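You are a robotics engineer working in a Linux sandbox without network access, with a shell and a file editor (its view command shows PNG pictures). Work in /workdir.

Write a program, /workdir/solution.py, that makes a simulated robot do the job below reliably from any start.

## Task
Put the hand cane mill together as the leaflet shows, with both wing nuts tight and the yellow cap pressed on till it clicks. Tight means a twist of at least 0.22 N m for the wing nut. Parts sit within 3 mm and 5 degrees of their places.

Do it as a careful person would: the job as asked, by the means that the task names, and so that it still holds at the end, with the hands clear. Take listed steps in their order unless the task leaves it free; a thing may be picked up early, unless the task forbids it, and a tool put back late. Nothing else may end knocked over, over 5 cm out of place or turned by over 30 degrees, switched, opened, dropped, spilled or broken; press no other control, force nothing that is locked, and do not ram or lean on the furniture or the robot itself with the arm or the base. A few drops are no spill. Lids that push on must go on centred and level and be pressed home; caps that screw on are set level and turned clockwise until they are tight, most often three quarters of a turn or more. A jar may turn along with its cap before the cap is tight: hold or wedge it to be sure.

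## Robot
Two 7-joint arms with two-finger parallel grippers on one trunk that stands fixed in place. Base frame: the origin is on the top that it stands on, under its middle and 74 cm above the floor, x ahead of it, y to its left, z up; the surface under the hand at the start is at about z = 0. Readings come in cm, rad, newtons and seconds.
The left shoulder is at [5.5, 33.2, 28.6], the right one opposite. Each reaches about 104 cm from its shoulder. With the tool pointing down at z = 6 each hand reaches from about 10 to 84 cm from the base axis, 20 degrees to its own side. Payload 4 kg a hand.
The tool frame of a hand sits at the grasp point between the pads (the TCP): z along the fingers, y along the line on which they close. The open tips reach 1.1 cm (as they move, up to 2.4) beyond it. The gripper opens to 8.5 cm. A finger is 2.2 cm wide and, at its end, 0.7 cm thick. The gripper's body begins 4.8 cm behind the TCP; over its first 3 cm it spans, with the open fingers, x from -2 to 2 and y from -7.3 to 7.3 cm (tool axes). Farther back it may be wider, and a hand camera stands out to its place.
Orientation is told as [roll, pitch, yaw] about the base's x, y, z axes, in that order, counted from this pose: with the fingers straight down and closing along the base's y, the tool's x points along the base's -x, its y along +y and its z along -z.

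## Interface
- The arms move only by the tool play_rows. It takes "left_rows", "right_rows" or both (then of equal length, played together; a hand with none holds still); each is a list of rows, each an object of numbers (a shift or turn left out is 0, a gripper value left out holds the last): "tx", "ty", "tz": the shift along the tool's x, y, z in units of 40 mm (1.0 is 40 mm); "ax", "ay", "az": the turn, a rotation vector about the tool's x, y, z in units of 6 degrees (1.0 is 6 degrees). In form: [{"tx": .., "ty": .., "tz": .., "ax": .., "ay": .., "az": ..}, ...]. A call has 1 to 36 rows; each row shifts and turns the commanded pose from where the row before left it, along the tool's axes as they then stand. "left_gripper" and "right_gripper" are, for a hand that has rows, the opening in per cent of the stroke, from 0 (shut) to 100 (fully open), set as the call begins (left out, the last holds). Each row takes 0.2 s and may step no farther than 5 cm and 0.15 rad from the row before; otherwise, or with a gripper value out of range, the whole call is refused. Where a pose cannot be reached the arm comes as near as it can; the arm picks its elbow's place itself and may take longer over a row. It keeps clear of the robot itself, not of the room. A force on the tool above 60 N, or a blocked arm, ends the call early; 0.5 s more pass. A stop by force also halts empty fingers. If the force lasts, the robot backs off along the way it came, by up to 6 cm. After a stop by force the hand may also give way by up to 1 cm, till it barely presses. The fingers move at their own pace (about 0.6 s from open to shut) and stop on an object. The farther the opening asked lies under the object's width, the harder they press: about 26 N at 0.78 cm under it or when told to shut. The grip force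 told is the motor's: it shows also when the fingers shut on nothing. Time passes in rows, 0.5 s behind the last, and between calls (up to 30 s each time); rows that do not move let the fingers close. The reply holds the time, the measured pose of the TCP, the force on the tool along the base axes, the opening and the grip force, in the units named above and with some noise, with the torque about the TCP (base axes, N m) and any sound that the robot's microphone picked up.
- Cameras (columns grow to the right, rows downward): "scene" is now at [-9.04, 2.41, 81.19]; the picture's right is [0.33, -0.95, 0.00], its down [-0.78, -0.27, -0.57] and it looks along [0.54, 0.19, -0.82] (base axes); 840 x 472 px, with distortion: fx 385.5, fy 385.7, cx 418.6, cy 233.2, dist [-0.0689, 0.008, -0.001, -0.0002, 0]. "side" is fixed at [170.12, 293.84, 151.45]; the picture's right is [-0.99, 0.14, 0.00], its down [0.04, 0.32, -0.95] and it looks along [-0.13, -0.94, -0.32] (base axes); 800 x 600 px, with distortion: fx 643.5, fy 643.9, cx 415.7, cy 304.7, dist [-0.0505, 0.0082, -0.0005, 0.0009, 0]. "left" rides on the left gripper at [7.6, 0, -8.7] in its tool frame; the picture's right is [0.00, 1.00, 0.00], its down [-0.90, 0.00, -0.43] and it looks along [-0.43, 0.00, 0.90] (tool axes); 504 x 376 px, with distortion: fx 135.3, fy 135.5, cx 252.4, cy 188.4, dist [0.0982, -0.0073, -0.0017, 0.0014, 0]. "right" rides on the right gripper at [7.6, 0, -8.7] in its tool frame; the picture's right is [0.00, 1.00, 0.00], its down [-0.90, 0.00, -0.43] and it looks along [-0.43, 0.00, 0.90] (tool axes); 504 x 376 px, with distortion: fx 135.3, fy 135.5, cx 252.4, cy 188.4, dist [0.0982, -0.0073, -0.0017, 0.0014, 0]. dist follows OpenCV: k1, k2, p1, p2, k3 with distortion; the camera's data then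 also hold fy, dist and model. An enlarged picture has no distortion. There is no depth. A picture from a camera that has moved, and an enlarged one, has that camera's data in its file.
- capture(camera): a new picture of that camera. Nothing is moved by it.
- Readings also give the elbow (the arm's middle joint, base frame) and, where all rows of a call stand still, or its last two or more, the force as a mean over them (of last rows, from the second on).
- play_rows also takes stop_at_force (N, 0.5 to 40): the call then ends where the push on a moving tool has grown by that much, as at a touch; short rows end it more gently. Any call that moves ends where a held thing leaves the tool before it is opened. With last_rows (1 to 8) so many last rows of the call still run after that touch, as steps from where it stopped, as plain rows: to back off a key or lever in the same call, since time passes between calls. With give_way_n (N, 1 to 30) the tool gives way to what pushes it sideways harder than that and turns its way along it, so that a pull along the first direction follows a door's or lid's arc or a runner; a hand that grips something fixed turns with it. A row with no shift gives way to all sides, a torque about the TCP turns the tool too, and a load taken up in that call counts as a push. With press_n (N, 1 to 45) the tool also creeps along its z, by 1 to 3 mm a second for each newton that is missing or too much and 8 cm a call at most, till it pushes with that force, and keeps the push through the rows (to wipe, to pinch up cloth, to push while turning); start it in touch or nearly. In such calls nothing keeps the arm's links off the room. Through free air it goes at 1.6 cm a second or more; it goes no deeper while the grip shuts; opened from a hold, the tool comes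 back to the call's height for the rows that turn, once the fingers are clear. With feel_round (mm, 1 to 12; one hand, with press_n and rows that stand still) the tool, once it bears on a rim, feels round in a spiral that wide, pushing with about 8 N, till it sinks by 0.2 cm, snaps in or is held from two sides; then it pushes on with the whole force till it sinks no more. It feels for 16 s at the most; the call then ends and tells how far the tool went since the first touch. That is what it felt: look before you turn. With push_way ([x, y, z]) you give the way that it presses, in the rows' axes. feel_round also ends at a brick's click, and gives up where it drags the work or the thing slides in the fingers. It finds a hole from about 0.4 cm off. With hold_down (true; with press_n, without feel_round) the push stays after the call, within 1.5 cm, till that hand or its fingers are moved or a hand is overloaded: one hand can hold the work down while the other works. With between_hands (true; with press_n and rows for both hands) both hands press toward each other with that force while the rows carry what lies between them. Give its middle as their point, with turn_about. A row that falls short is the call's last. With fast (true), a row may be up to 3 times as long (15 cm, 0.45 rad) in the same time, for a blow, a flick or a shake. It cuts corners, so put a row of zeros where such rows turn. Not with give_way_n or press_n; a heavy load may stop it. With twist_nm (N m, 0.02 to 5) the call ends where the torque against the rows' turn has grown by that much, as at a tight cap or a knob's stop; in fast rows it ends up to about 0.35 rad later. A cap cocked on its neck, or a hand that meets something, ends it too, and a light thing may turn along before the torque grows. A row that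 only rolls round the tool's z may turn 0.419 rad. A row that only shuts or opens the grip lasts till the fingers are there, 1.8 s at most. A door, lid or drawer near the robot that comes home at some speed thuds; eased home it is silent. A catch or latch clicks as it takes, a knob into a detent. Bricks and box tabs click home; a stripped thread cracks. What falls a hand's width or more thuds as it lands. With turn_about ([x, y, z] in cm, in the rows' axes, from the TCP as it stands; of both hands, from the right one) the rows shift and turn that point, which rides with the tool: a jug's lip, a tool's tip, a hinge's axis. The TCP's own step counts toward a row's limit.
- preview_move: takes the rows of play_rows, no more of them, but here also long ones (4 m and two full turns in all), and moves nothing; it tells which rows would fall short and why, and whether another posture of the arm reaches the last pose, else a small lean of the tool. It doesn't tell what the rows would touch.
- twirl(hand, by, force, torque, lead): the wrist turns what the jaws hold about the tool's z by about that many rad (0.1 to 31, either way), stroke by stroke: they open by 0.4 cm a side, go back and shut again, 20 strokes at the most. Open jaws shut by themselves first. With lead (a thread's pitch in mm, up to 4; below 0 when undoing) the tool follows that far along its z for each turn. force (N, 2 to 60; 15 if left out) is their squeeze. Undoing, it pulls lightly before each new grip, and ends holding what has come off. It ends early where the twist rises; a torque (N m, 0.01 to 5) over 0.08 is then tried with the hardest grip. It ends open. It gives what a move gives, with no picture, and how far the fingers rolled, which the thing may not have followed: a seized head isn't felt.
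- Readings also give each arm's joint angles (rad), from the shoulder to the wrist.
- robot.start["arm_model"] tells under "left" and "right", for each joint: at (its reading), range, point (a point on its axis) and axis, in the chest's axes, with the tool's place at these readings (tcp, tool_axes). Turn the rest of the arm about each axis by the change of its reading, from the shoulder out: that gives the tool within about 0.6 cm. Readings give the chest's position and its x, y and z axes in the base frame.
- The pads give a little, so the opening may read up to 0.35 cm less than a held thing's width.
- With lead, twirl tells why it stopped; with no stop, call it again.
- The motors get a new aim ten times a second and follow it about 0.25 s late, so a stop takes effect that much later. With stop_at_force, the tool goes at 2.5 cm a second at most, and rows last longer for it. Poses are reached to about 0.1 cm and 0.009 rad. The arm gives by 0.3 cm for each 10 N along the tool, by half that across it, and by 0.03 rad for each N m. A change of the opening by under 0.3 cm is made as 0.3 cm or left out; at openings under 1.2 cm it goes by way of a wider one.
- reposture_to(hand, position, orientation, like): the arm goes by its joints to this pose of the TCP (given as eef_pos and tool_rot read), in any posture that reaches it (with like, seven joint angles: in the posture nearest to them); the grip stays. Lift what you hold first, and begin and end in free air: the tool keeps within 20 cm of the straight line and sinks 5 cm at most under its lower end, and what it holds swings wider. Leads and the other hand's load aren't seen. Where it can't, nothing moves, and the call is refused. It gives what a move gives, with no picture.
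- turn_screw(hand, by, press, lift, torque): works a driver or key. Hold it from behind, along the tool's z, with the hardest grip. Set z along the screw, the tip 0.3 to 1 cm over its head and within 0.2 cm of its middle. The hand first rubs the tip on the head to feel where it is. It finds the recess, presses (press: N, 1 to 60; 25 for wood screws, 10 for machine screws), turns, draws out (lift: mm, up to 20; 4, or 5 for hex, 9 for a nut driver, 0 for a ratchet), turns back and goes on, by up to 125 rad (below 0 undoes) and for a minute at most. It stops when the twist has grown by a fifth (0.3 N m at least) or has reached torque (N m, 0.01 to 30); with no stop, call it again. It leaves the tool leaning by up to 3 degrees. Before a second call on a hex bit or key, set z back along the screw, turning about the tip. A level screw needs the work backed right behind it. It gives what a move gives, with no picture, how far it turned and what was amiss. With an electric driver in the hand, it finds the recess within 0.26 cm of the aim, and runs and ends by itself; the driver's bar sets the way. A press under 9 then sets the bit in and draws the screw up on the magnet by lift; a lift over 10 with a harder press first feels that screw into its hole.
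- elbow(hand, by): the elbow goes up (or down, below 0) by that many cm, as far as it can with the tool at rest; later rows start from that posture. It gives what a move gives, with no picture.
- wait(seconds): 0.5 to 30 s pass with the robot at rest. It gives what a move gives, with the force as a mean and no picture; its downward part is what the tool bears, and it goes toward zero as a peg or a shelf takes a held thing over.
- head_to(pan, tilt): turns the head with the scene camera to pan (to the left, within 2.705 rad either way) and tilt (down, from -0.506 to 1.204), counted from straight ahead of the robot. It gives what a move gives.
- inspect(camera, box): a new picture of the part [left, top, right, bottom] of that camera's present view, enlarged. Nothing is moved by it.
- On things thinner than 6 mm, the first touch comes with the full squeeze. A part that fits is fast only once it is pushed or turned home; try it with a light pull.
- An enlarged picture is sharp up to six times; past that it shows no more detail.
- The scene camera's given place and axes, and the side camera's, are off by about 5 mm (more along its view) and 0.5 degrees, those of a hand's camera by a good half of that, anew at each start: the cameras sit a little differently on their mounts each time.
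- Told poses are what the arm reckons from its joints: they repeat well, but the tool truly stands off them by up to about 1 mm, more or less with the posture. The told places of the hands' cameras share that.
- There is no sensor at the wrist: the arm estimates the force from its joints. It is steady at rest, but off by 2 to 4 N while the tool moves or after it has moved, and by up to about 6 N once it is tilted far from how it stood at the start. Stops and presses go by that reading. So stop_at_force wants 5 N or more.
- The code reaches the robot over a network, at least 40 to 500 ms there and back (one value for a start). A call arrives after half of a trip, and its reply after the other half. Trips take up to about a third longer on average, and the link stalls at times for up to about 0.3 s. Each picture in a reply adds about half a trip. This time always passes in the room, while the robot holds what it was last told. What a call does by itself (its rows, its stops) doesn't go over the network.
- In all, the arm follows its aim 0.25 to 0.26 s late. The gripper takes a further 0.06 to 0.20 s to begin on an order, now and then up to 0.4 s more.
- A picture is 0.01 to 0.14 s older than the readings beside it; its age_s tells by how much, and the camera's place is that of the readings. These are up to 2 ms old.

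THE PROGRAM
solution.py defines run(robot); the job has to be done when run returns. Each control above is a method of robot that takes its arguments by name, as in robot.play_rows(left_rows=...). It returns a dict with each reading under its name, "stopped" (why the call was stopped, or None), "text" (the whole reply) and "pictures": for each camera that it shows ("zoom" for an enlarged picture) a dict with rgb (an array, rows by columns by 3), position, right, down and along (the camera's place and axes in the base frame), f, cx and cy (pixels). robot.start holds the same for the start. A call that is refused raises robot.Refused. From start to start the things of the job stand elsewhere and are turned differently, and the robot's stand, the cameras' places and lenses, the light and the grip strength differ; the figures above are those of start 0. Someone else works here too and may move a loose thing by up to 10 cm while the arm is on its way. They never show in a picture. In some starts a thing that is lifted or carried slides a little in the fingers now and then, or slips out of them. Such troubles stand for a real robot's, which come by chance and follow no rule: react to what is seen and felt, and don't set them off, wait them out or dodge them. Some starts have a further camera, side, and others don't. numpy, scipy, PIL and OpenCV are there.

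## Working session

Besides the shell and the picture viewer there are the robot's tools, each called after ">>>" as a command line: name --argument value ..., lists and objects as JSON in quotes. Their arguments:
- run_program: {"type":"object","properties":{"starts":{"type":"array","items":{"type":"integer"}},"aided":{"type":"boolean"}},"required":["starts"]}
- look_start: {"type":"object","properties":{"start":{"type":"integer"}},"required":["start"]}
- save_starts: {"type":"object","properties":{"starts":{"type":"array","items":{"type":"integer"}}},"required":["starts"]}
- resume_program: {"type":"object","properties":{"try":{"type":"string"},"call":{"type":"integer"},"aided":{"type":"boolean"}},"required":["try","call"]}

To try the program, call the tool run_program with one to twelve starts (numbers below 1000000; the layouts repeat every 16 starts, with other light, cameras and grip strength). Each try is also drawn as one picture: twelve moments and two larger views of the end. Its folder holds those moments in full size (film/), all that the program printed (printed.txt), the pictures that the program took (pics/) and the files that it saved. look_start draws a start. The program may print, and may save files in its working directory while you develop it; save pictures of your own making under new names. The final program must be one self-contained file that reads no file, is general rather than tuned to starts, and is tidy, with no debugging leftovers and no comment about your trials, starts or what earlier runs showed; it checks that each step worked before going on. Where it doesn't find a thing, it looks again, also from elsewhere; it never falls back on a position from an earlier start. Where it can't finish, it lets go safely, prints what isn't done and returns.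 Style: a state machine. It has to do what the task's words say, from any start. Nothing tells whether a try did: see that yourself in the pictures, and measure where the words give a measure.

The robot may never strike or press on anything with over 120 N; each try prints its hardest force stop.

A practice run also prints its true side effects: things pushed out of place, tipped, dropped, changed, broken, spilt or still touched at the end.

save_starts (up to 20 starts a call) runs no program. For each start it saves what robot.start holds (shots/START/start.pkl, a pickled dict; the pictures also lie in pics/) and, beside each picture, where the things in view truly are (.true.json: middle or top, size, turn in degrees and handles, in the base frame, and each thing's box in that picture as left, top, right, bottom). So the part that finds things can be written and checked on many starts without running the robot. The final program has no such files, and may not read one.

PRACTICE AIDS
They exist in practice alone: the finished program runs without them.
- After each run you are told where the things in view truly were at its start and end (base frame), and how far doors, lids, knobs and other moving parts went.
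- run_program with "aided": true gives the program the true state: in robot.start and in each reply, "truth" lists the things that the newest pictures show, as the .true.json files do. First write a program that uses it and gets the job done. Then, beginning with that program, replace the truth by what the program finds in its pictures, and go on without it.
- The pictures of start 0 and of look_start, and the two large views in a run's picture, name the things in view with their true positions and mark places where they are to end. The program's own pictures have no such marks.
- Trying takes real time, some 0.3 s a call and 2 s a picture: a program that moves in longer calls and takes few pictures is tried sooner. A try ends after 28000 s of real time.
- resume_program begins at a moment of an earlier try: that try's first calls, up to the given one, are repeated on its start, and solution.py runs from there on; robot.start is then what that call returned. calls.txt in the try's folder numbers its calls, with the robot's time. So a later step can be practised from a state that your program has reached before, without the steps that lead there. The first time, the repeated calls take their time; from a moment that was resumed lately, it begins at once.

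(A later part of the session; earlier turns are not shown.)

```bash
cd /workdir && cat src/k_skills.py
```

```text
from j_seats import *  # DEV


# ----------------------------------------------------------------------------------------------
# Taking, setting down and fitting parts
# ----------------------------------------------------------------------------------------------
TOUCH = 8.0  # N
IN_FINGERS = np.array([0.25, 0.05, 0.25, 0.01, 0.06, 0.02])  # how far off a held thing may be, in the tool's axes
ASKEW = (-0.15, 0, 0.15), np.linspace(-0.75, 0.75, 11), np.linspace(-0.45, 0.45, 7)  # how it may turn when it is knocked
MILL_DOUBT = np.array([0.15, 0.15, DEPTH_DOUBT, 0, 0, 0.003])
SEAT_DOUBT = np.array([0.1, 0.1, 0.3, 0.02, 0.02, 0.1])
PECKS = [np.zeros(3), np.zeros(3), *ring(0.25, 0, 4)]
THREAD_PITCH, THREAD_LENGTH = 0.125, 0.75
TIGHT = 0.45  # N m, with room for the arm's error of reckoning
HARDEST_PRESS = 50.0  # N


class Changed(Setback):
    """A closer look has shown that the plan was made on a wrong belief."""


class Lost(Setback):
    """A thing is not where it should be. near: where to look for it first."""

    def __init__(self, thing, near, how):
        super().__init__(f"the {thing.kind.name} {how}")
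        self.thing, self.near = thing, near


class Carry:
    """A thing in an arm's fingers, on one leg of its way."""

    def __init__(self, thing, leg):
        self.thing, self.leg, self.arm = thing, leg, leg.arm
        self.grasp = inverse(thing.pose) @ leg.arm.pose

    @property
    def pose(self):
        """Where the thing is now."""
        self.thing.pose = self.arm.pose @ inverse(self.grasp)
        return self.thing.pose

    @property
    def empty(self):
        return self.arm.width < 0.3

    def over(self, goal):
        return self.pose[2, 3] - goal[2, 3]

    def beside(self, goal):
        return np.linalg.norm((self.pose - goal)[:2, 3]) > 0.5


class Fitter(Rig):
    """The rig with the skills that the assembly takes."""
    carry = None

    def clear_above(self, thing, tool, hold):
        """The tool's pose lifted till the finger tips stand over the thing."""
        lowest = apply(tool, hand_points(hold.width, hold.opening)[0])[:, 2].min()
        return shift(z=thing.corners[:, 2].max() + 1.5 - lowest) @ tool

    def sight(self, arm, thing, span=1.2):
        """Looks for the thing near where it should lie, and notes where it truly does."""
        extent = apply(thing.pose, LONG.corners) if thing.kind in ROLLERS else thing.corners
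        view, screens, middle = arm.look(around(extent, span)), self.world.bodies(thing), shift(*thing.middle)
        poses = [moved(thing.pose, (0, 0, 0, 0, 0, angle), middle) for angle in np.radians((0, -12, 12, -24, 24) if thing.period else (0,))]
        seen, kind = closest_fit(view, thing, poses, span, screens), thing.kind
        log(self, "sight", view, [seen.body], seen.score, delta(thing.pose, seen.pose))  # DEV
        if seen.score < PLAIN:
            other = other_ways(view, thing, 2 * span, screens)
            log(self, "other", view, [other.body], other.score, other.rest, delta(thing.pose, other.pose))  # DEV
            if other.score > max(seen.score + 0.15, SHOWS + 0.1) and view.clear(other.middle[None])[0]:
                thing.pose, thing.rest = other.pose, other.rest
                raise Changed(f"the {kind.name} lies another way")
        if seen.score < SHOWS:
            raise Lost(thing, thing.middle, "is not where it was")
        thing.pose = seen.pose
        if kind in ROLLERS:
            thing.longness = longness([view], thing, screens)
            log(self, "longness", None, None, kind.name, thing.longness)  # DEV
            self.world.sort_rollers()
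        if thing.kind is not kind:
            raise Changed(f"that is not the {kind.name}")

    def approach(self, thing, leg):
        self.travel(leg.arm, self.clear_above(thing, thing.pose @ leg.grasp, leg.hold), leg.hold.opening)
        self.sight(leg.arm, thing)

    def take(self, thing, leg):
        """Picks the thing up."""
        arm, hold, tool = leg.arm, leg.hold, thing.pose @ leg.grasp
        above = self.clear_above(thing, tool, hold)
        arm.follow([above, above, tool], stop_at_force=TOUCH)
        log(self, "down", None, None, delta(tool, arm.pose))  # DEV
        if np.linalg.norm((arm.pose - tool)[:3, 3]) > 0.5:
            arm.follow([above] * 2, pace=2.0)
            raise Lost(thing, thing.middle, "could not be reached")
        arm.grip(0)
        self.carry = Carry(thing, leg)
        if leg.dragged: log(self, "pinch", arm.look(around(thing.corners, 1)), [thing.body], arm.width, hold.width, hold.cost)  # DEV
        if not leg.dragged:
            if arm.follow([shift(z=3) @ arm.pose] * 3, pace=1.5, stop_at_force=25) and not self.carry.empty:
                raise Setback(f"the {thing.kind.name} does not lift freely")
            self.check()

    def check(self, points=()):
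        """Looks at the held thing, and at the points, and notes how it now sits in the fingers. Gives the view."""
        carry = self.carry
        arm, thing, pose = carry.arm, carry.thing, carry.pose
        if carry.empty:
            raise Setback(f"the {thing.kind.name} is not in the fingers")
        if arm.width < carry.leg.hold.width - 0.6:
            raise Setback(f"the {thing.kind.name} has turned in the fingers")
        view, pads = arm.look([*around(thing.corners, 0.6), *points]), arm.pose @ shift(z=1.2)
        shape, across, screens = thing.kind.shape, pads[:3, [0, 2]].T, [(self.world.mill(), self.world.base.pose)]
        if len(edge_hits([view], shape, pose, screens)) < 40:
            return view
        poses = [moved(pose, (0, 0, 0, 0, angle, 0), pads) for angle in np.linspace(-0.36, 0.36, 9)]
        poses = [pose, *(slid for _, slid in search(view, shape, poses, 1.0, across, keep=2, screens=screens))]
        support, found = best_fit(view, shape, poses, IN_FINGERS, pads, screens, trust=0.08)
        if support < PLAIN:
            poses = [moved(pose, (0, 0, 0, *turns), pads) for turns in itertools.product(*ASKEW)]
            poses = [slid for _, slid in search(view, shape, poses, 1.2, across, keep=6, screens=screens)]
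            other, askew = best_fit(view, shape, [found, *poses], 2 * IN_FINGERS, pads, screens)
            log(self, "askew", view, [(shape, askew)], support, other, delta(np.eye(4), inverse(pads) @ askew @ inverse(pose) @ pads))  # DEV
            if other > support + 0.12:
                support, found = other, askew
        log(self, "check", view, [(thing.kind.shape, found)], support, delta(np.eye(4), inverse(pads) @ found @ inverse(pose) @ pads), arm.width, arm.reading("contact_force")[2])  # DEV
        if support < 0.7 * SHOWS:
            raise Setback(f"the {thing.kind.name} has turned in the fingers")
        thing.pose, carry.grasp = found, inverse(found) @ arm.pose
        return view

    def bring(self, pose):
        self.travel(self.carry.arm, pose @ self.carry.grasp, load=self.carry)

    def aim(self, gate):
        """Where the leg truly ends for this arm, from a look at the held thing and the mill or rack together."""
        world, thing, leg = self.world, self.carry.thing, self.carry.leg
        view = self.check(apply(leg.end, ring(min(thing.kind.radius + 2.5, 7.0), gate, 8)))
        shape, pose = (world.mill(), world.base.pose) if leg.rest is None else world.rack.body
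        if thing.kind is CAP:  # it fits closely, and the crank's hub shows how the shaft leans in its bushes
            shape, pose = world.seated[SEATS[-2]].body
        screens = [thing.body, *world.robot]
        poses = [pose, *(place for _, place in search(view, shape, [pose], 0.6, screens=screens))]
        support, found = best_fit(view, shape, poses, MILL_DOUBT, shift(*leg.end[:3, 3]), screens)
        log(self, "aim", view, [(shape, found), thing.body], support, delta(leg.end, found @ inverse(pose) @ leg.end))  # DEV
        if leg.rest is not None and support < 0.6 * SHOWS:
            raise Lost(world.rack, world.rack.middle, "is not where it was")
        return found @ inverse(pose) @ leg.end

    def line_up(self, target):
        """Brings the held thing's origin to the target's. Turns too small for the arm to follow are left out."""
        carry = self.carry
        for attempt in range(4):
            off = target[:3, 3] - carry.pose[:3, 3]
            if attempt == 0 and np.linalg.norm(rotvec(inverse(carry.pose) @ target)) > min(0.012, 0.1 / carry.thing.kind.radius):
                carry.arm.follow([target @ carry.grasp], pace=0.8)
            elif np.linalg.norm(off[:2]) > 0.05 or abs(off[2]) > 0.2:
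                carry.arm.follow([shift(*off) @ carry.arm.pose], pace=0.6)
            else:
                break
        log(self, "line", None, None, attempt, delta(target, carry.pose))  # DEV

    def lower(self, goal, height, force=TOUCH):
        """Lowers the held thing straight to that height over the goal, slowly at first, unless it meets something."""
        carry = self.carry
        drop, tool = carry.over(goal) - height, carry.arm.pose
        poses = [shift(z=-depth) @ tool for depth in (*np.arange(0.15, min(drop, 0.8), 0.15), drop)]
        stopped = carry.arm.follow(poses, pace=0.4, stop_at_force=force)
        log(self, "lower", None, None, bool(stopped), carry.over(goal))  # DEV

    def insert(self, seat):
        """Brings the held thing down through the seat's gates, till it is at least so far in that it would
        drop home. Gives the seat's pose as the arm found it."""
        carry = self.carry
        self.bring(shift(*self.world.base.pose[:3, :3] @ seat.berth) @ shift(z=seat.gates[0] + 2.0) @ carry.leg.end)
        for gate, below in zip(seat.gates, (*seat.gates[1:], None)):
            height = seat.landing if below is None else below + 1.4
            for peck in PECKS:
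                goal = self.aim(gate)
                if peck is PECKS[0]: peck = peck + NOISE * np.random.randn(3) * (1, 1, 0)  # DEV
                self.line_up(shift(*peck) @ shift(z=gate + 0.4) @ goal)
                self.work_down(goal, height, seat.key)
                if carry.over(goal) < max(height + 0.3, min(gate / 2, 0.75)) and not carry.beside(goal):
                    break
                carry.arm.follow([shift(z=gate + 0.9 - carry.over(goal)) @ carry.arm.pose] * 2, pace=0.8)
            else:
                raise Setback(f"the {carry.thing.kind.name} does not go in")
        return goal

    def work_down(self, goal, height, key):
        """Lowers the held thing to that height over the goal. Where it is stopped, it is turned to and fro
        so that its bore finds the hexagon, or moved round till it finds the hole."""
        carry, arm, hopeful, wiggled = self.carry, self.carry.arm, True, False
        for _ in range(4):
            self.lower(goal, height - 0.4)
            if carry.empty:
                raise Setback(f"the {carry.thing.kind.name} is not in the fingers")
            if carry.over(goal) < height + 0.3 or not hopeful:
                break
            wiggled = not wiggled and carry.over(goal) < key + 0.2
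            if wiggled:
                stopped = arm.circle([WIGGLE[0], WIGGLE[-1], 0.0], carry.pose[:3, 3], press_n=5)
            else:
                stopped = arm.press([arm.pose] * 2, press_n=8, feel_round=2.5)
                hopeful = bool(stopped)
            log(self, "wiggle" if wiggled else "feel", None, None, stopped and stopped[30:75], delta(goal, carry.pose))  # DEV
            self.check()
            if carry.beside(goal):
                break
            self.level()

    def level(self):
        """Sets the held thing upright about its origin, if it has tipped in the fingers."""
        pose = self.carry.pose
        if np.linalg.norm(pose[:2, 2]) > 0.02:
            upright = shift(*pose[:3, 3]) @ turn(z=heading(pose[:3, 0]))
            self.carry.arm.follow([upright @ self.carry.grasp], pace=0.4, stop_at_force=BUMP)
            log(self, "level", None, None, delta(upright, pose), delta(upright, self.carry.pose))  # DEV

    def holds_fast(self):
        """Tries the held thing with a light pull."""
        arm = self.carry.arm
        tool = arm.pose
        stopped = arm.follow([shift(z=0.9) @ tool], pace=0.15, stop_at_force=6.0)
        log(self, "pull", None, None, stopped and stopped[:90], delta(tool, arm.pose), arm.reading("contact_force"))  # DEV
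        return bool(stopped) and arm.pose[2, 3] < tool[2, 3] + 0.6

    def screw_down(self, goal):
        """Starts the held wing nut on its thread and turns it by half turns till it twice resists the twist.
        The pads hold its hub, and their edges drive its wings."""
        carry = self.carry
        arm, hold, stud = carry.arm, carry.leg.hold.pose, goal[:3, 3] + np.clip((carry.pose - goal)[:3, 3] / 2, -0.1, 0.1)
        start = turn(z=heading((carry.leg.end @ carry.leg.grasp @ inverse(hold))[:3, 0])) @ hold
        angle = wrap(rotvec(inverse(start) @ arm.pose)[2] - 2) + 2
        arm.circle([min(angle - PI, -0.1)], stud, press_n=6)
        carry.grasp = hold
        angle, total, resisted = max(PI, angle + 0.1), PI, False
        for stroke in range(22):
            back = PI if angle > PI - 0.2 else 0.0
            angle -= back
            foot = goal[2, 3] + max(0.0, THREAD_LENGTH - THREAD_PITCH * total / FULL)
            tool = shift(*stud[:2], foot) @ turn(z=-angle) @ start
            arm.grip(5.6)
            arm.circle([back], stud)
            arm.follow([tool])
            arm.grip(0)
            if not 0.3 < arm.width < 3.3:
                self.let_go()
                raise Lost(carry.thing, stud, "is not on its stud")
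            stopped = arm.circle([min(angle - PI, -0.8)], stud, 0.1, twist_nm=TIGHT)
            gone = wrap(rotvec(inverse(tool) @ arm.pose)[2] - PI / 2) + PI / 2
            angle, total = angle + gone, total + gone
            if stopped or stroke == 0: log(self, "stroke", None, None, stopped and stopped[:60], gone, total / FULL, arm.width, (arm.pose - tool)[:3, 3], arm.reading("contact_force"))  # DEV
            if stopped and resisted and gone < 0.7:
                return
            if stroke == 2 and not self.holds_fast():
                raise Setback("the wing nut has not found its thread")
            resisted = bool(stopped)
        raise Setback("the wing nut does not get tight")

    def clicked(self):
        return any("snap" in sound or "click" in sound for sound in self.link.sounds)

    def press_home(self, arm, cap):
        """Presses on the cap's top with shut fingers, a little harder each time, till it clicks."""
        top = shift(*cap.middle[:2], cap.corners[:, 2].max() + tip_reach(0) + 0.6) @ turn(z=heading(-arm.pose[:3, 0])) @ DOWN
        arm.follow([shift(z=1) @ top] * 3, opening=0)
        arm.follow([top])
        idle = arm.reading("contact_force")[2]
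        while not self.clicked() and arm.reading("contact_force")[2] - idle < HARDEST_PRESS and arm.pose[2, 3] > top[2, 3] - 2.0:
            if arm.follow([shift(z=-0.2) @ arm.pose] * 2):
                break
        log(self, "press", None, None, self.link.sounds, arm.reading("contact_force")[2] - idle, delta(top, arm.pose))  # DEV
        arm.follow([shift(z=3) @ top] * 2, pace=2.0, opening=LOOKING_WIDTH)

    def let_go(self):
        """Opens the fingers and lifts them clear."""
        carry, self.carry = self.carry, None
        carry.thing.pose = carry.pose
        carry.arm.grip(carry.leg.hold.opening)
        carry.arm.follow([self.clear_above(carry.thing, carry.arm.pose, carry.leg.hold)] * 3, pace=2.0)

    def find_over(self, thing, goal, height, first=()):
        """Looks for the thing at the goal or up to that height over it, in the first views or else from
        elsewhere. Notes its pose, and gives the support of its edges."""
        kind, screens, readings = thing.kind, self.world.bodies(thing), []
        turns = [angle for angle in np.arange(-8, 9) * min(0.2, 0.6 / kind.spread(0)) if abs(angle) <= kind.rests[0][1] / 2]
        raised = [shift(z=rise) @ goal @ turn(z=angle) for rise in np.arange(0, height + 0.1, 0.2) for angle in turns]
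        for view in itertools.chain(first, self.looks_at([thing, Thing(kind, raised[-1])], thing.middle)):
            poses = [goal, *(pose for _, pose in search(view, kind.shape, raised, 0.1 if view in first else 0.3, keep=3, screens=screens))]
            support, pose = best_fit(view, kind.shape, poses, SEAT_DOUBT, None, screens)
            readings.append((support * (pose[2, 3] > goal[2, 3] - 0.45), pose))
            log(self, "sits", view, [(kind.shape, readings[-1][1])], readings[-1][0], delta(goal, readings[-1][1]))  # DEV
            if readings[-1][0] > PLAIN:
                break
        support, thing.pose = max(readings, key=lambda reading: reading[0])
        thing.rest = 0
        return support

    def set_down(self):
        """Sets the held thing down where its leg ends, or drags it there."""
        thing, leg = self.carry.thing, self.carry.leg
        if leg.dragged and leg.hold.width:
            leg.arm.follow([shift(*(leg.end - thing.pose)[:2, 3], 0.1) @ leg.arm.pose] * 2, pace=0.5, stop_at_force=15)
        elif leg.dragged:
            leg.arm.press([leg.arm.pose] * 5 + [shift(*(leg.end - thing.pose)[:2, 3]) @ leg.arm.pose], pace=0.4, press_n=6)
        elif thing.kind in ROLLERS and leg.rest == 0:
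            self.insert(IN_RACK)
        else:
            self.bring(shift(z=3.0) @ leg.end)
            with contextlib.suppress(Setback):
                self.check()
                self.line_up(shift(z=0.5) @ leg.end)
            self.lower(leg.end, -0.15, 6.0)
        self.let_go()
        thing.pose, thing.rest = shift(*(thing.pose - leg.end)[:2, 3]) @ leg.end, leg.rest
        self.sight(leg.arm, thing)
```

```bash
cd /workdir && python3 dev/sum.py 053 | grep -E "start6[13]" | sed 's/; \[/\n[/g' | cut -c1-260; cat src/l_job.py
```

```text
053_start61 calls 546 t1365.50: [235 s7] feel>-.04
[310 s11] twisted
[414 s12] stopped in row 1 (left hand): the held thing left 
[414 s12] wing nut is not in fingers
[428 s12] wing nut has turned in fingers
[431 s12] heard: thud
[431 s12] stopped in row 23 (left hand): the held thing left
[431 s12] left arm was stopped in row 23 (left hand): held thing left 
[463 s12] stopped in row 17 (left hand): the held thing left
[463 s12] left arm was stopped in row 17 (left hand): held thing left 
[512 s12] heard: thud, thud
[512 s12] stopped in row 13 (left hand): the held thing left
[512 s12] left arm was stopped in row 13 (left hand): held thing left 
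[528 s12] wing nut is not where it was
[539 s12] stopped in row 1 (left hand): the force on the too
[539 s12] wing nut has turned in fingers
[546 s12] wing nut lies another way
[546 s12] Not fitted: wing nut, gear, gear, gear, crank, cap
053_start63 calls 855 t1876.30: [223 s7] feel>.03
[541 s13] twisted
[605 s16] crank has turned in fingers
[612 s16] stopped in row 1 (left hand): the force on the too
[627 s16] stopped in row 4 (left hand): the held thing left 
[627 s16] left arm was stopped in row 4 (left hand): held thing left t
[657 s16] stopped in row 7 (left hand): the held thing left 
[657 s16] left arm was stopped in row 7 (left hand): held thing left t
[702 s16] feel>.29
[712 s16] feel>.51
[717 s16] sits 0.45 [.05 -.06 1.7
[718 s16] heard: thud
[720 s16] sits 0.31 [.35 .17 .97
[725 s16] sits 0.49 [.20 -.16 .11
[728 s16] sits 0.45 [-.15 .10 1.4
[728 s16] crank is not at its place
[782 s16] heard: thud
[782 s16] stopped in row 11 (left hand): the held thing left
[782 s16] left arm was stopped in row 11 (left hand): held thing left 
[855 s17] The mill is put together.
from k_skills import *  # DEV


# ----------------------------------------------------------------------------------------------
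# The job as a state machine. Each state does one step and gives the state that follows.
# ----------------------------------------------------------------------------------------------
PATIENCE = 12  # steps that may go wrong or be added for one seat
EARLY_MOVES = 10  # how often parts may be taken before their turn


class Job:
    def __init__(self, robot):
        self.rig = Fitter(robot)
        self.world = self.rig.world
        self.thing = self.leg = self.goal = self.setback = None
        self.near = None  # where a missing part was last known
        self.tools = []  # the tool's poses for the present leg
        self.tries = self.early = 0

    @property
    def todo(self):
        return [seat for seat in SEATS if seat not in self.world.seated]

    @property
    def seat(self):
        return self.todo[0]

    def run(self, state):
        while state:
            try:
                state = state()
            except (Setback, self.rig.link.robot.Refused) as setback:
                print(f"Setback: {setback}")
                self.setback, self.tries = setback, self.tries + 1
                state = self.recover if self.tries <= PATIENCE else self.give_up

    def survey(self):
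        self.rig.survey()
        self.near = self.world.base.middle
        self.world.note_top()
        return self.seek

    def seek(self):
        """Looks for what is missing where it was last known, and at the seat that it was bound for."""
        self.rig.seek([self.near], [0.0])
        if self.todo and self.seat.kind in self.world.missing():
            thing = Thing(self.seat.kind, self.seat.poses(self.world)[0])
            if self.rig.find_over(thing, thing.pose, self.seat.gates[0]) > PLAIN:
                self.world.loose.append(thing)
        return self.search if self.world.missing() else self.choose

    def search(self):
        """Looks over the whole table, from above and then from the side."""
        tiles = sorted(apply(self.world.base.pose, TILES), key=lambda tile: np.linalg.norm(tile - self.near))
        self.rig.seek([self.near], [0.55])
        self.rig.seek(tiles, [0.0, 0.55])
        return self.choose

    def best_step(self):
        """The cost, leg and part of the next step: for a part that is stuck over the next seat, else for
        one that later parts would hem in, else for the best one for that seat."""
        world, todo = self.world, self.todo
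        fitting = [thing for thing in world.loose if thing.kind is self.seat.kind]
        stuck = [thing for thing in fitting if np.linalg.norm((thing.pose - self.seat.poses(world)[0])[:2, 3]) < 1.5]
        for thing in world.loose if self.early < EARLY_MOVES and not stuck else ():
            last = max(k for k, seat in enumerate(todo) if seat.kind is thing.kind)
            coming = [(seat.kind.shape, seat.poses(world)[0]) for seat in todo[:last]]
            if hemmed_in(world, thing, coming):
                cost, leg = plan(world, thing, self.seat) if thing in fitting else plan(world, thing, todo[last], coming)
                if np.isfinite(cost):
                    self.early += 1
                    return cost, leg, thing
        plans = [(*plan(world, thing, self.seat), thing) for thing in stuck or fitting]
        return min(plans, key=lambda option: option[0], default=(np.inf, None, None))

    def choose(self):
        if not self.todo:
            return self.finish
        save_job(self)  # DEV
        cost, self.leg, self.thing = self.best_step()
        log(self.rig, "CHOOSE", None, None, len(self.world.seated), self.seat.kind.name, float(cost), self.leg and (self.thing.kind.name, fmt(self.thing.middle), self.leg.arm.side, self.leg.dragged, round(math.degrees(math.acos(min(1, -(self.thing.pose @ self.leg.grasp)[2, 2])))), self.thing.rest, self.leg.rest), self.rig.link.readings["clock"])  # DEV
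        if np.isfinite(cost):
            return self.pick
        self.tries += PATIENCE // 4
        if self.thing is None:
            self.world.loose = [thing for thing in self.world.loose if thing.kind.colour != self.seat.kind.colour]
            raise Setback(f"no {self.seat.kind.name} is to be seen")
        raise Lost(self.thing, self.thing.middle, "cannot be taken as it seems to lie")

    def pick(self):
        self.tools = [self.thing.pose @ self.leg.grasp]
        self.rig.approach(self.thing, self.leg)
        self.rig.take(self.thing, self.leg)
        self.tools = [self.leg.end @ self.leg.grasp]
        return self.place if self.leg.rest is None else self.restand

    def restand(self):
        self.tries += 1
        self.rig.set_down()
        return self.choose if self.tries <= PATIENCE else self.give_up

    def place(self):
        self.rig.link.sounds.clear()
        self.goal = self.rig.insert(self.seat)
        return self.tighten if self.seat.kind is NUT else self.release

    def tighten(self):
        self.rig.screw_down(self.goal)
        return self.release

    def release(self):
        self.rig.let_go()
        return self.press if self.seat.kind is CAP else self.confirm

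    def press(self):
        if not self.rig.clicked():
            self.rig.press_home(self.leg.arm, self.thing)
        return self.confirm

    def confirm(self):
        """Counts the part as seated if it shows at its place. A wing nut has been felt to be tight."""
        thing, kind = self.thing, self.seat.kind
        goal = self.goal @ turn(z=rotvec(inverse(self.goal) @ thing.pose)[2])
        support = self.rig.find_over(thing, goal, 2.0, [self.leg.arm.look(around(thing.corners, 1.5))])
        if kind is not NUT and support < SHOWS + 0.08:
            raise Lost(thing, thing.middle, "is not at its place")
        if kind is not NUT and thing.pose[2, 3] > goal[2, 3] + 0.45:
            raise Setback(f"the {kind.name} sits too high")
        if kind is CAP and not self.rig.clicked():
            raise Setback("the cap has not clicked")
        thing.pose = self.leg.end @ turn(z=rotvec(inverse(self.leg.end) @ thing.pose)[2])
        self.world.loose.remove(thing)
        self.world.seated[self.seat] = thing
        self.world.shunned, self.tries = [], 0
        return self.review if self.todo and self.seat.kind is PLATE else self.choose

    def review(self):
        """Makes sure that the parts which stand free on the base are still there."""
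        while self.rig.review(self.world.unsecured(), apply(self.world.base.pose, 8 * UP)):
            self.near = self.world.base.middle
        return self.seek

    def recover(self):
        """Frees the hand, and forgets the place of a part that has gone astray."""
        rig, carry = self.rig, self.rig.carry
        if self.world.top is None:
            return self.survey
        if not isinstance(self.setback, Changed):
            self.world.shunned += self.tools
        self.tools = []
        if carry and carry.empty:
            rig.carry = None
            self.setback = Lost(carry.thing, carry.pose[:3, 3], "has slipped out")
        elif carry and self.seat.kind is NUT and self.leg.rest is None and rig.holds_fast():
            self.goal = shift(*(carry.pose - self.leg.end)[:2, 3]) @ self.leg.end
            return self.tighten
        elif carry:
            self.put_aside()
        if isinstance(self.setback, Lost):
            self.world.forget(self.setback.thing)
            self.near = self.setback.near
        where = self.leg.arm.pose[:3, 3] if self.leg else self.near
        if not isinstance(self.setback, (Lost, Changed)):
            rig.review([thing for thing in self.world.loose if np.linalg.norm((thing.middle - where)[:2]) < 18], where * (1, 1, 0))
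        return self.review if np.linalg.norm((self.world.base.middle - where)[:2]) < 25 else self.seek

    def put_aside(self):
        leg = plan_aside(self.world, self.rig.carry)
        if leg is None:
            raise Setback("there is no place to set the part down")
        self.rig.carry.leg = leg
        self.rig.set_down()

    def give_up(self):
        for step in (self.put_aside, self.rig.let_go):
            with contextlib.suppress(Setback, self.rig.link.robot.Refused):
                if self.rig.carry:
                    step()
        return self.finish

    def finish(self):
        for arm in self.rig.arms:
            with contextlib.suppress(Setback, self.rig.link.robot.Refused):
                if not arm.parked:
                    self.rig.park(arm)
        left = [seat.kind.name for seat in self.todo]
        print("Not fitted: " + ", ".join(left) if left else "The mill is put together.")


def run(robot):
    job = Job(robot)
    job.run(job.survey)
```

```bash
cd /workdir && awk -F'[][ ]' '$2>=405' runs/053_start61/log.txt | cut -c1-230 | head -90; ls runs/053_start61 | tail -50 | tr '\n' ' '
```

```text
5 base 0.86
66 survey 16 18 [] [0.86, 0.96]
66 CHOOSE 0 bush 8.77 ('plate', '[46.8 15.0 .70]', 'left', True, 0, 0, 0) 166.00
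71 sight 0.96 [-.01 -.02 .00 .00 .00 .06]
72 down [.01 .01 -.02 .71 .48 -.27]
74 pinch 4.40 4.60 0.70
78 sight 0.93 [-.06 -.06 .00 -.00 -.00 .90]
78 CHOOSE 0 bush 0.00 ('bush', '[54.6 -1.9 1.5]', 'right', False, 0, 0, None) 196.90
83 sight 0.90 [.04 .00 .00 .00 -.00 .00]
84 down [-.02 -.02 .01 -.59 -.26 .10]
87 check 0.86 [.01 -.01 -.02 .42 -.42 .14] 2.96 -2.40
90 check 0.90 [.03 .00 -.04 -.24 -.15 -.22] 2.96 -0.20
90 aim 0.94 [.01 .03 -.02 -.00 .00 .04]
91 line 1 [.01 .04 -.07 -.42 .47 .19]
92 lower False 0.07
95 sits 0.95 [.01 .04 .12 .19 .24 .52]
95 CHOOSE 1 bush 0.24 ('bush', '[54.8 11.7 1.5]', 'left', False, 20, 0, None) 238.40
100 sight 0.88 [.05 -.06 .00 .00 .00 .00]
101 down [-.03 .06 -.05 -.08 .04 -.67]
104 check 0.84 [-.01 -.05 -.03 .06 -1.2 .11] 2.96 -3.20
107 check 0.86 [.01 -.00 .00 -.15 .13 -.22] 2.96 -0.60
107 aim 0.87 [.00 .04 .05 -.00 -.00 -.03]
109 line 2 [.01 -.02 -.00 .08 -.41 -.25]
110 lower True -0.01
113 sits 0.95 [-.05 -.03 .06 -.38 .13 -2.2]
113 CHOOSE 2 bush 0.24 ('bush', '[46.3 -13.2 1.5]', 'left', False, 20, 0, None) 279.70
116 sight 0.88 [-.00 -.05 .00 .00 -.00 -.00]
117 down [.04 .01 -.06 -.17 .32 -.15]
120 check 0.88 [-.03 -.03 -.05 .02 -.86 -.06] 3.20 -2.70
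123 check 0.88 [.01 -.00 -.00 .02 .10 .03] 3.20 -0.40
123 aim 0.85 [-.02 .07 -.03 -.00 .00 -.06]
124 line 1 [-.02 -.03 -.02 .08 -.12 .14]
125 lower True 0.07
128 sits 0.97 [.05 -.07 .16 .15 .25 -2.2]
128 CHOOSE 3 cane guide 0.41 ('cane guide', '[34.8 61.2 4.5]', 'left', False, 0, 0, None) 316.70
131 sight 0.92 [-.14 .09 .00 -.00 .00 -.31]
132 down [.08 -.06 .07 -.54 -.78 -.39]
135 check 0.98 [.03 -.02 -.02 -.07 .18 .30] 2.20 -1.60
138 check 0.98 [.00 .01 .05 .05 .34 -.21] 2.20 -0.10
138 aim 0.81 [-.01 .02 .05 -.00 .00 -.46]
140 line 2 [.03 -.03 -.00 .32 .18 1.1]
141 lower True -0.09
144 sits 0.96 [.05 -.00 -.08 .65 -.03 .07]
144 CHOOSE 4 long roller 0.00 ('long roller', '[51.3 -30.3 7.7]', 'right', False, 0, 0, None) 356.30
149 sight 0.78 [.06 .00 .00 .00 -.00 -.00]
149 longness long roller 85.15
150 down [-.03 -.04 -.02 -.35 .35 -.34]
153 check 0.82 [.04 .01 -.03 .04 -.46 .16] 1.12 -8.10
156 check 0.84 [.10 -.00 -.05 .16 -.18 .36] 1.00 -4.30
156 aim 0.85 [.05 .05 .00 -.00 .00 .01]
160 line 3 [-.05 -.04 .03 .14 .04 -.45]
161 lower True 0.14
164 sits 0.83 [.03 .05 .13 .50 .08 -2.6]
164 CHOOSE 5 short roller 0.31 ('short roller', '[23.5 -33.0 7.7]', 'left', False, 20, 0, None) 402.20
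170 sight 0.84 [.01 -.10 .00 -.00 .00 -.00]
170 longness short roller -40.19
171 down [-.01 -.06 -.09 .14 .13 .55]
174 check 0.89 [.13 .04 -.08 .17 -1.7 .05] 1.00 -6.80
177 check 0.85 [.01 -.00 -.00 .20 .04 .21] 1.00 -6.20
177 aim 0.87 [.06 .01 .02 -.00 .00 -.02]
178 line 1 [.01 -.03 -.01 -.19 .13 -.35]
179 lower True 0.05
182 sits 0.86 [-.04 .04 .08 .47 .20 .83]
182 CHOOSE 6 short roller 5.97 ('short roller', '[38.9 -5.5 2.6]', 'left', False, 35, 1, 0) 453.60
185 sight 0.70 [.06 -.01 .00 -.00 .00 .31]
185 longness short roller -0.11
186 down [.02 -.03 -.10 -.18 .30 -.43]
189 check 0.76 [.02 -.02 -.03 .01 -.83 .28] 5.08 -7.10
192 check 0.79 [-.18 -.03 .58 .20 1.8 -.17] 5.08 -7.00
192 aim 0.92 [-.03 -.03 -.05 .00 .00 -.06]
193 line 1 [.02 -.02 -.03 -.18 -.16 .62]
194 lower True 0.09
197 sight 0.87 [-.11 -.11 .00 .00 .00 -.00]
197 longness short roller -31.73
197 CHOOSE 6 short roller 0.00 ('short roller', '[24.9 -4.3 8.4]', 'left', False, 0, 0, None) 497.60
200 sight 0.85 [-.02 -.00 .00 -.00 .00 -.00]
200 longness short roller -73.75
201 down [.05 .01 .07 .38 .13 -.46]
204 check 0.80 [.00 .06 -.12 .74 .54 -1.7] 1.00 -5.00
207 check 0.86 [-.00 -.02 .01 -.27 .05 -.54] 1.00 -5.40
207 aim 0.72 [-.01 .06 .01 .00 .00 .38]
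208 line 1 [.04 -.02 -.01 -.18 .43 .56]
209 lower True 0.08
212 sits 0.85 [-.01 -.03 .13 .19 -.00 1.6]
215 review cane guide 170 0.81
215 review long roller 320 0.90
215 review short roller 195 0.88
215 review short roller 313 0.90
215 CHOOSE 7 plate 3.24 ('plate', '[49.4 16.5 .70]', 'left', False, 20, 0, None) 543.40
218 sight 0.93 [-.02 -.03 .00 -.00 .00 -.11]
507_sight.pkl 511_check.jpg 511_check.pkl 518_views.pkl 521_sight.jpg 521_sight.pkl 524_pinch.jpg 524_pinch.pkl 528_other.jpg 528_other.pkl 528_sight.jpg 528_sight.pkl 534_views.pkl 537_sight.jpg 537_sight.pkl 546_other.jpg 546_other.pkl 546_sight.jpg 546_sight.pkl calls.txt film film.png job066.pkl job078.pkl job095.pkl job113.pkl job128.pkl job144.pkl job164.pkl job182.pkl job197.pkl job215.pkl job240.pkl job262.pkl job283.pkl job307.pkl job327.pkl job408.pkl job422.pkl job437.pkl job455.pkl job471.pkl job489.pkl job504.pkl job518.pkl job534.pkl log.txt pics printed.txt solution.py 
```

```bash
cd /workdir && awk '$1>=408' runs/053_start61/log.txt | cut -c1-200 | grep -v " down "
```

```text
408 sits 0.82 [-.02 -.02 .08 -2.5 .60 39.4]
408 CHOOSE 12 wing nut 13.93 ('wing nut', '[21.6 49.2 .73]', 'left', False, 33, 1, 1) 1049.20
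411 sight 0.71 [.07 .25 .00 -.00 .00 -.51]
414 * 1073.6 stopped in row 1 (left hand): the held thing left the tool; the commanded pose is now the measured one
422 seek 0.00 [22.1 50.4 .00] []
422 CHOOSE 12 wing nut 14.42 ('wing nut', '[21.2 47.7 .73]', 'left', False, 20, 1, 4) 1091.90
427 sight 0.79 [-.13 .09 .00 .00 -.00 .70]
431 * 1126.6 heard: thud
431 * 1126.6 stopped in row 23 (left hand): the held thing left the tool; the commanded pose is now the measured one
437 seek 0.00 [50.9 .33 .00] []
437 CHOOSE 12 wing nut 12.42 ('wing nut', '[50.7 20.4 .73]', 'left', False, 20, 1, 1) 1136.50
440 sight 0.78 [.17 -.09 .00 .00 .00 2.0]
444 check 0.77 [.05 .09 -.25 .48 -.85 .39] 4.20 -1.60
447 check 0.72 [-.02 .02 .05 .08 .16 -1.2] 4.20 -0.60
451 line 3 [-.00 .05 .05 -.44 -.15 .62]
452 lower False 0.16
455 sight 0.71 [.09 .06 .00 -.00 -.00 .95]
455 CHOOSE 12 wing nut 8.30 ('wing nut', '[46.9 -12.9 .73]', 'left', False, 47, 1, 0) 1171.00
458 sight 0.80 [.07 .07 .00 -.00 .00 -.59]
462 check 0.82 [-.03 .01 -.08 -.67 -1.8 -.06] 4.20 -2.50
463 * 1196.9 stopped in row 17 (left hand): the held thing left the tool; the commanded pose is now the measured one
471 seek 0.00 [38.9 -22.2 .00] []
471 CHOOSE 12 wing nut 12.39 ('wing nut', '[38.8 -25.5 .73]', 'left', False, 0, 1, 1) 1217.10
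476 sight 0.78 [.09 .01 .00 .00 -.00 -2.2]
480 check 0.81 [.04 .05 -.07 .58 -.04 -.67] 4.20 -1.80
483 check 0.82 [-.04 -.01 .04 -.34 .83 -.54] 4.20 -2.00
485 line 2 [.01 .05 -.04 .16 -.40 .32]
486 lower False 0.02
489 sight 0.85 [.00 .02 .00 -.00 .00 .77]
489 CHOOSE 12 wing nut 8.39 ('wing nut', '[46.9 -13.0 .73]', 'left', False, 47, 1, 0) 1259.10
492 sight 0.81 [.06 .07 .00 -.00 .00 -.29]
496 check 0.81 [.01 .00 -.07 -1.0 -1.9 -.79] 4.20 -1.90
499 check 0.79 [-.00 .00 .01 .36 -.03 .19] 4.20 0.80
500 line 1 [-.02 -.02 -.04 .03 -.18 .55]
501 lower False 0.08
504 sight 0.80 [-.01 -.02 .00 .00 -.00 1.1]
504 CHOOSE 12 wing nut 0.63 ('wing nut', '[46.8 -13.1 1.2]', 'left', False, 0, 0, None) 1292.20
507 sight 0.80 [-.06 -.05 .00 -.00 .00 2.3]
511 check 0.78 [.02 -.02 -.05 -.68 -.65 .23] 1.68 -1.10
512 * 1314.4 heard: thud, thud
512 * 1314.4 stopped in row 13 (left hand): the held thing left the tool; the commanded pose is now the measured one
518 seek 0.00 [45.1 11.5 .00] []
518 CHOOSE 12 wing nut 13.67 ('wing nut', '[47.2 32.3 .73]', 'left', True, 20, 1, 1) 1324.20
521 sight 0.76 [.12 -.03 .00 -.00 .00 1.5]
524 pinch 0.00 3.80 0.28
528 sight 0.11 [1.0 1.7 .00 .00 -.00 42.3]
528 other 0.24 1 [-.44 2.3 .00 -.00 .00 -26.1]
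534 seek 0.00 [47.3 37.8 .00] []
534 CHOOSE 12 wing nut 12.36 ('wing nut', '[46.4 41.5 .80]', 'left', False, 20, 4, 4) 1365.50
537 sight 0.79 [.05 -.13 .00 .00 -.00 1.9]
539 * 1378.2 stopped in row 1 (left hand): the force on the tool passed its limit at 60 N (the readings are from after the stop); the commanded pose is now the measured one
543 lower False -0.14
546 sight 0.32 [.62 -.10 .00 .00 -.00 -27.6]
546 other 0.80 1 [.27 -.17 .31 -35.6 13.8 -36.4]
```

```bash
cd /workdir && awk '$1>=426 && $1<=431 || $1>=537 && $1<=546' runs/053_start61/log.txt | cut -c1-250; sed -n '425,432p;536,546p' runs/053_start61/calls.txt | cut -c1-250; cat src/e_kinds.py
```

```text
427 sight 0.79 [-.13 .09 .00 .00 -.00 .70]
428 down [.05 .08 .03 -.30 .01 -.51]
431 * 1126.6 heard: thud
431 * 1126.6 stopped in row 23 (left hand): the held thing left the tool; the commanded pose is now the measured one
537 sight 0.79 [.05 -.13 .00 .00 -.00 1.9]
538 down [-.04 -.10 -.07 -.12 .33 -.14]
539 * 1378.2 stopped in row 1 (left hand): the force on the tool passed its limit at 60 N (the readings are from after the stop); the commanded pose is now the measured one
543 lower False -0.14
546 sight 0.32 [.62 -.10 .00 .00 -.00 -27.6]
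546 other 0.80 1 [.27 -.17 .31 -35.6 13.8 -36.4]
425 1108.5 s play_rows
426 1113.4 s play_rows
427 1113.8 s inspect
428 1116.8 s play_rows
429 1118.7 s play_rows
430 1121.2 s play_rows
431 1126.6 s play_rows
432 1129.7 s play_rows
536 1373.5 s play_rows
537 1373.8 s inspect
538 1376.7 s play_rows
539 1378.2 s play_rows
540 1380.6 s play_rows
541 1385.2 s play_rows
542 1388.0 s play_rows
543 1391.0 s play_rows
544 1392.4 s play_rows
545 1394.0 s play_rows
546 1394.3 s inspect
from d_arm import *  # DEV


# ----------------------------------------------------------------------------------------------
# The kinds of things: how they look, how they can lie and how they can be held
# ----------------------------------------------------------------------------------------------
class Hold:
    """The tool's pose in the frame of the thing that it holds, the width there, and how much worse it is than
    the best hold. lean and roll: how far the tool may stand from the vertical with it, and its closing line
    from the level. fits: whether it does for fitting the part."""

    def __init__(self, pose, width, cost, lean=1.27, roll=0.1, fits=True):
        self.pose, self.width, self.cost, self.lean, self.roll, self.fits = pose, width, cost, lean, roll, fits
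        self.opening = round(width + 0.8, 1) if width else 0.0


def holds(width, point, tilts, turns=(0,), rest=np.eye(4), depth=0.0, cost=0.0, aside=0.0, **limits):
    """Holds on a thing in that rest that close along y, tilted about that line and turned about the
    vertical (in degrees). The pads' ends reach down to depth under the thing's point. They lie aside
    of it toward the hand, so that they also clear the table once the thing is laid over."""
    found = []
    for tilt, about in itertools.product(np.radians(tilts), np.radians(turns)):
        above = shift(aside * np.sign(tilt), 0, 0.55 * (1 + abs(math.cos(tilt)) + abs(math.sin(tilt))) - depth)
        pose = shift(*point) @ inverse(rest) @ turn(z=about) @ above @ turn(y=tilt) @ DOWN @ shift(z=1.1 - tip_reach(width))
        found.append(Hold(pose, width, cost, **limits))
    return found


class Kind:
    """middle: the point that looks like its middle. spot: half the width of its patch of colour.
    rests: for each way of lying on the table, the tilt and the turn after which it looks the same.
    folds: in how many turns about its z it is the same to the hand."""

    def __init__(self, name, count, shape, colour, middle, spot, rests, fill=0.85, folds=1, grips=()):
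        self.name, self.count, self.shape, self.colour = name, count, shape, colour
        self.middle, self.spot, self.fill = np.array(middle, float), spot, fill
        self.corners = np.vstack(shape.corners)
        self.radius = float(np.linalg.norm(self.corners - self.middle, axis=1).max())
        self.alike = np.array([turn(z=FULL * k / folds) for k in range(folds)])
        self.holds = list(grips)
        self.rests = []
        for tilt, period in rests:
            x, y, _ = apply(tilt, self.middle)
            self.rests.append((shift(-x, -y, -apply(tilt, self.corners)[:, 2].min()) @ tilt, period))

    def cloud(self):
        return self.shape.cloud(1.0)

    def fine_cloud(self):
        return self.shape.cloud(0.25)

    def spread(self, rest):
        """How far it reaches from its middle over the table in that rest."""
        return float(np.linalg.norm(apply(self.rests[rest][0], self.corners)[:, :2], axis=1).max())

    def turns(self, rest, step):
        """Its poses in that rest about the origin, turned from each other by about step."""
        pose, period = self.rests[rest]
        count = max(1, round(period / step))
        return [turn(z=period * k / count) @ pose for k in range(count)]


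class Thing:
    """One thing of a kind, where it was last seen. rest: how it lies, or None if it leans some other way."""

    def __init__(self, kind, pose, rest=0, score=1.0):
        self.kind, self.pose, self.rest, self.score = kind, pose, rest, score
        self.longness = 0.0

    @property
    def middle(self):
        return apply(self.pose, self.kind.middle)

    @property
    def corners(self):
        return apply(self.pose, self.kind.corners)

    @property
    def period(self):
        """The turn about the vertical after which it looks the same."""
        return FULL if self.rest is None else self.kind.rests[self.rest][1]

    @property
    def doubt(self):
        """How far off it may be from where it was seen."""
        return ANYHOW if self.rest is None else FLAT * (1, 1, 1, 1, 1, self.period > 0)

    @property
    def body(self):
        return self.kind.shape, self.pose


FULL = 2 * PI
FLAT = np.array([0.6, 0.6, 0, 0, 0, 0.15])  # how far off a thing may be that lies on the table
ANYHOW = np.array([0.5, 0.5, 0.2, 0.15, 0.15, 0.15])  # and one that leans
UPRIGHT, UPSIDE_DOWN, ON_SIDE, ON_FACE, ON_BACK = np.eye(4), turn(x=PI), turn(y=PI / 2), turn(x=PI / 2), turn(x=-PI / 2)
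ON_RIMS, ON_WINGS = turn(y=1.107), turn(x=1.97)  # how a bush and a wing nut lie
ON_ONE_WING = [turn(x=1.661) @ turn(z=roll) for roll in (-0.229, 0.229)]
STEEP = (0, 20, -20, 40, -40)
ANY_TILT = (*STEEP, 55, -47, 68)
ROLLER_HOLDS = holds(1.1, (0, 0, 13.4), (0, 20, -20), lean=0.6) + holds(5.2, (0, 0, 5.6), (-45, -55, -65, -90), cost=0.5)

BASE = Kind("base", 1, base_shape(), "green", (0, -0.85, 2.5), 6.0, [(UPRIGHT, FULL)])
RACK = Kind("rack", 1, rack_shape(), "brown", (0, 0, 2.5), 4.0, [(UPRIGHT, PI)])
LEAFLET = Kind("leaflet", 1, leaflet_shape(), "pale", (7.5, 0, 13.5), 12.0, [(UPRIGHT, FULL)])
PLATE = Kind("plate", 1, plate_shape(), "green", (0, 0, 0.7), 2.2, [(UPRIGHT, PI)], folds=2,
             grips=holds(4.4, (0, 0, 0.2), (28, 40, -28, -40)) + holds(4.4, (1.2, 0, 0.2), (20, -20, 35, -35), (0, 180), cost=0.7)
             + holds(4.4, (0, 0, 0.35), (0,)))
BUSH = Kind("bush", 6, bush_shape(), "yellow", (0, 0, 1.5), 1.6,
            [(UPRIGHT, 0), (UPSIDE_DOWN, 0), (ON_RIMS, FULL), (ON_SIDE, FULL)], folds=24,
            grips=holds(3.2, (0, 0, 1.5), ANY_TILT) + holds(3.2, (0, 0, 2.25), ANY_TILT, rest=UPSIDE_DOWN)
            + holds(3.2, (0, 0, 2.2), (0, 20, -20), (0, 180), ON_SIDE, 1.0))
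CAP = Kind("cap", 1, cap_shape(), "yellow", (0, 0, 1.1), 1.2, [(UPRIGHT, 0), (UPSIDE_DOWN, 0), (ON_SIDE, FULL)], folds=24,
           grips=holds(2.5, (0, 0, 0.4), STEEP) + holds(2.5, (0, 0, 0.25), (45, -45), aside=0.35)
           + holds(2.5, (0, 0, 1.95), (0, 45, -45), rest=UPSIDE_DOWN, aside=0.35) + holds(2.5, (0, 0, 1.0), (0,), (0, 180), ON_SIDE, 0.9))
GEAR = Kind("gear", 3, gear_shape(), "red", (0, 0, 1.2), 2.8, [(UPRIGHT, PI / 3), (UPSIDE_DOWN, PI / 3), (ON_SIDE, FULL)], folds=6,
            grips=holds(2.6, (0, 0, 1.45), STEEP) + holds(5.8, (0, 0, 0.6), (45, -45), depth=0.35, cost=1.0, fits=False)
            + holds(5.8, (0, 0, 0.6), (45, -45), rest=UPSIDE_DOWN, depth=0.7, cost=1.0, fits=False))
CRANK = Kind("crank", 1, crank_shape(), "black", (4.5, 0, 1.4), 1.0, [(UPRIGHT, FULL), (ON_FACE, FULL), (ON_BACK, FULL)], 0.55,
             grips=holds(1.7, (2.3, 0, 0.9), (0, 20, -20), (180,)) + holds(1.7, (2.3, 0, 0.9), (0, 20, -20), cost=0.3)
             + holds(2.3, (11, 0, 4.3), (45, -45), (90, -90), depth=0.9, cost=1.0, aside=0.35, fits=False)
             + holds(2.3, (11, 0, 4.8), (0,), (90, -90), ON_FACE, 0.9, 1.0, fits=False)
             + holds(2.3, (11, 0, 4.8), (0,), (90, -90), ON_BACK, 0.9, 1.0, fits=False))
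SHORT = Kind("short roller", 2, roller_shape(False), "pale", (0, 0, 7.7), 2.6, [(UPRIGHT, 0), (ON_SIDE, FULL)], 0.3, 24, ROLLER_HOLDS)
LONG = Kind("long roller", 1, roller_shape(True), "pale", (0, 0, 7.7), 2.6, [(UPRIGHT, 0), (ON_SIDE, FULL)], 0.3, 24, ROLLER_HOLDS)
GUIDE = Kind("cane guide", 1, guide_shape(), "pale", (0, 0, 4.5), 1.8,
             [(UPRIGHT, PI), (UPSIDE_DOWN, PI), (ON_FACE, FULL), (ON_SIDE, FULL)], 0.5, 2,
             holds(2.2, (0, 0, 3.7), (0, 20, -20)) + holds(2.2, (0, 0, 6.5), STEEP, cost=0.5)
             + holds(2.2, (0, 0, 3.0), STEEP, rest=UPSIDE_DOWN) + holds(2.2, (0, 0, 3.8), (0, 45, -45), (0, 180), ON_SIDE, 0.8, 0.3)
             + holds(5.0, (0, 0, 6.5), ANY_TILT, (90, -90), ON_FACE, 0.85, 0.3))
NUT = Kind("wing nut", 2, nut_shape(), "pale", (0, 0, 1.25), 1.2,
           [(UPRIGHT, PI), (ON_WINGS, FULL), (UPSIDE_DOWN, PI), *((rest, FULL) for rest in ON_ONE_WING)], 0.45, 2,
           holds(1.7, (0, 0, 0.4), STEEP) + holds(4.2, (0, 0, 1.98), ANY_TILT, (90, -90), ON_WINGS, 0.32, fits=False)
           + holds(4.2, (0, 0, 1.88), (34, -34), (90,), UPSIDE_DOWN, 0.45, aside=1.0, fits=False)
           + [hold for rest in ON_ONE_WING for hold in holds(4.2, (0, 0, 1.88), ANY_TILT, (90, -90), rest, 0.6, 0.4, roll=0.25, fits=False)])
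ROLLERS = (LONG, SHORT)
PARTS = (PLATE, GEAR, BUSH, CAP, CRANK, SHORT, LONG, GUIDE, NUT)
```

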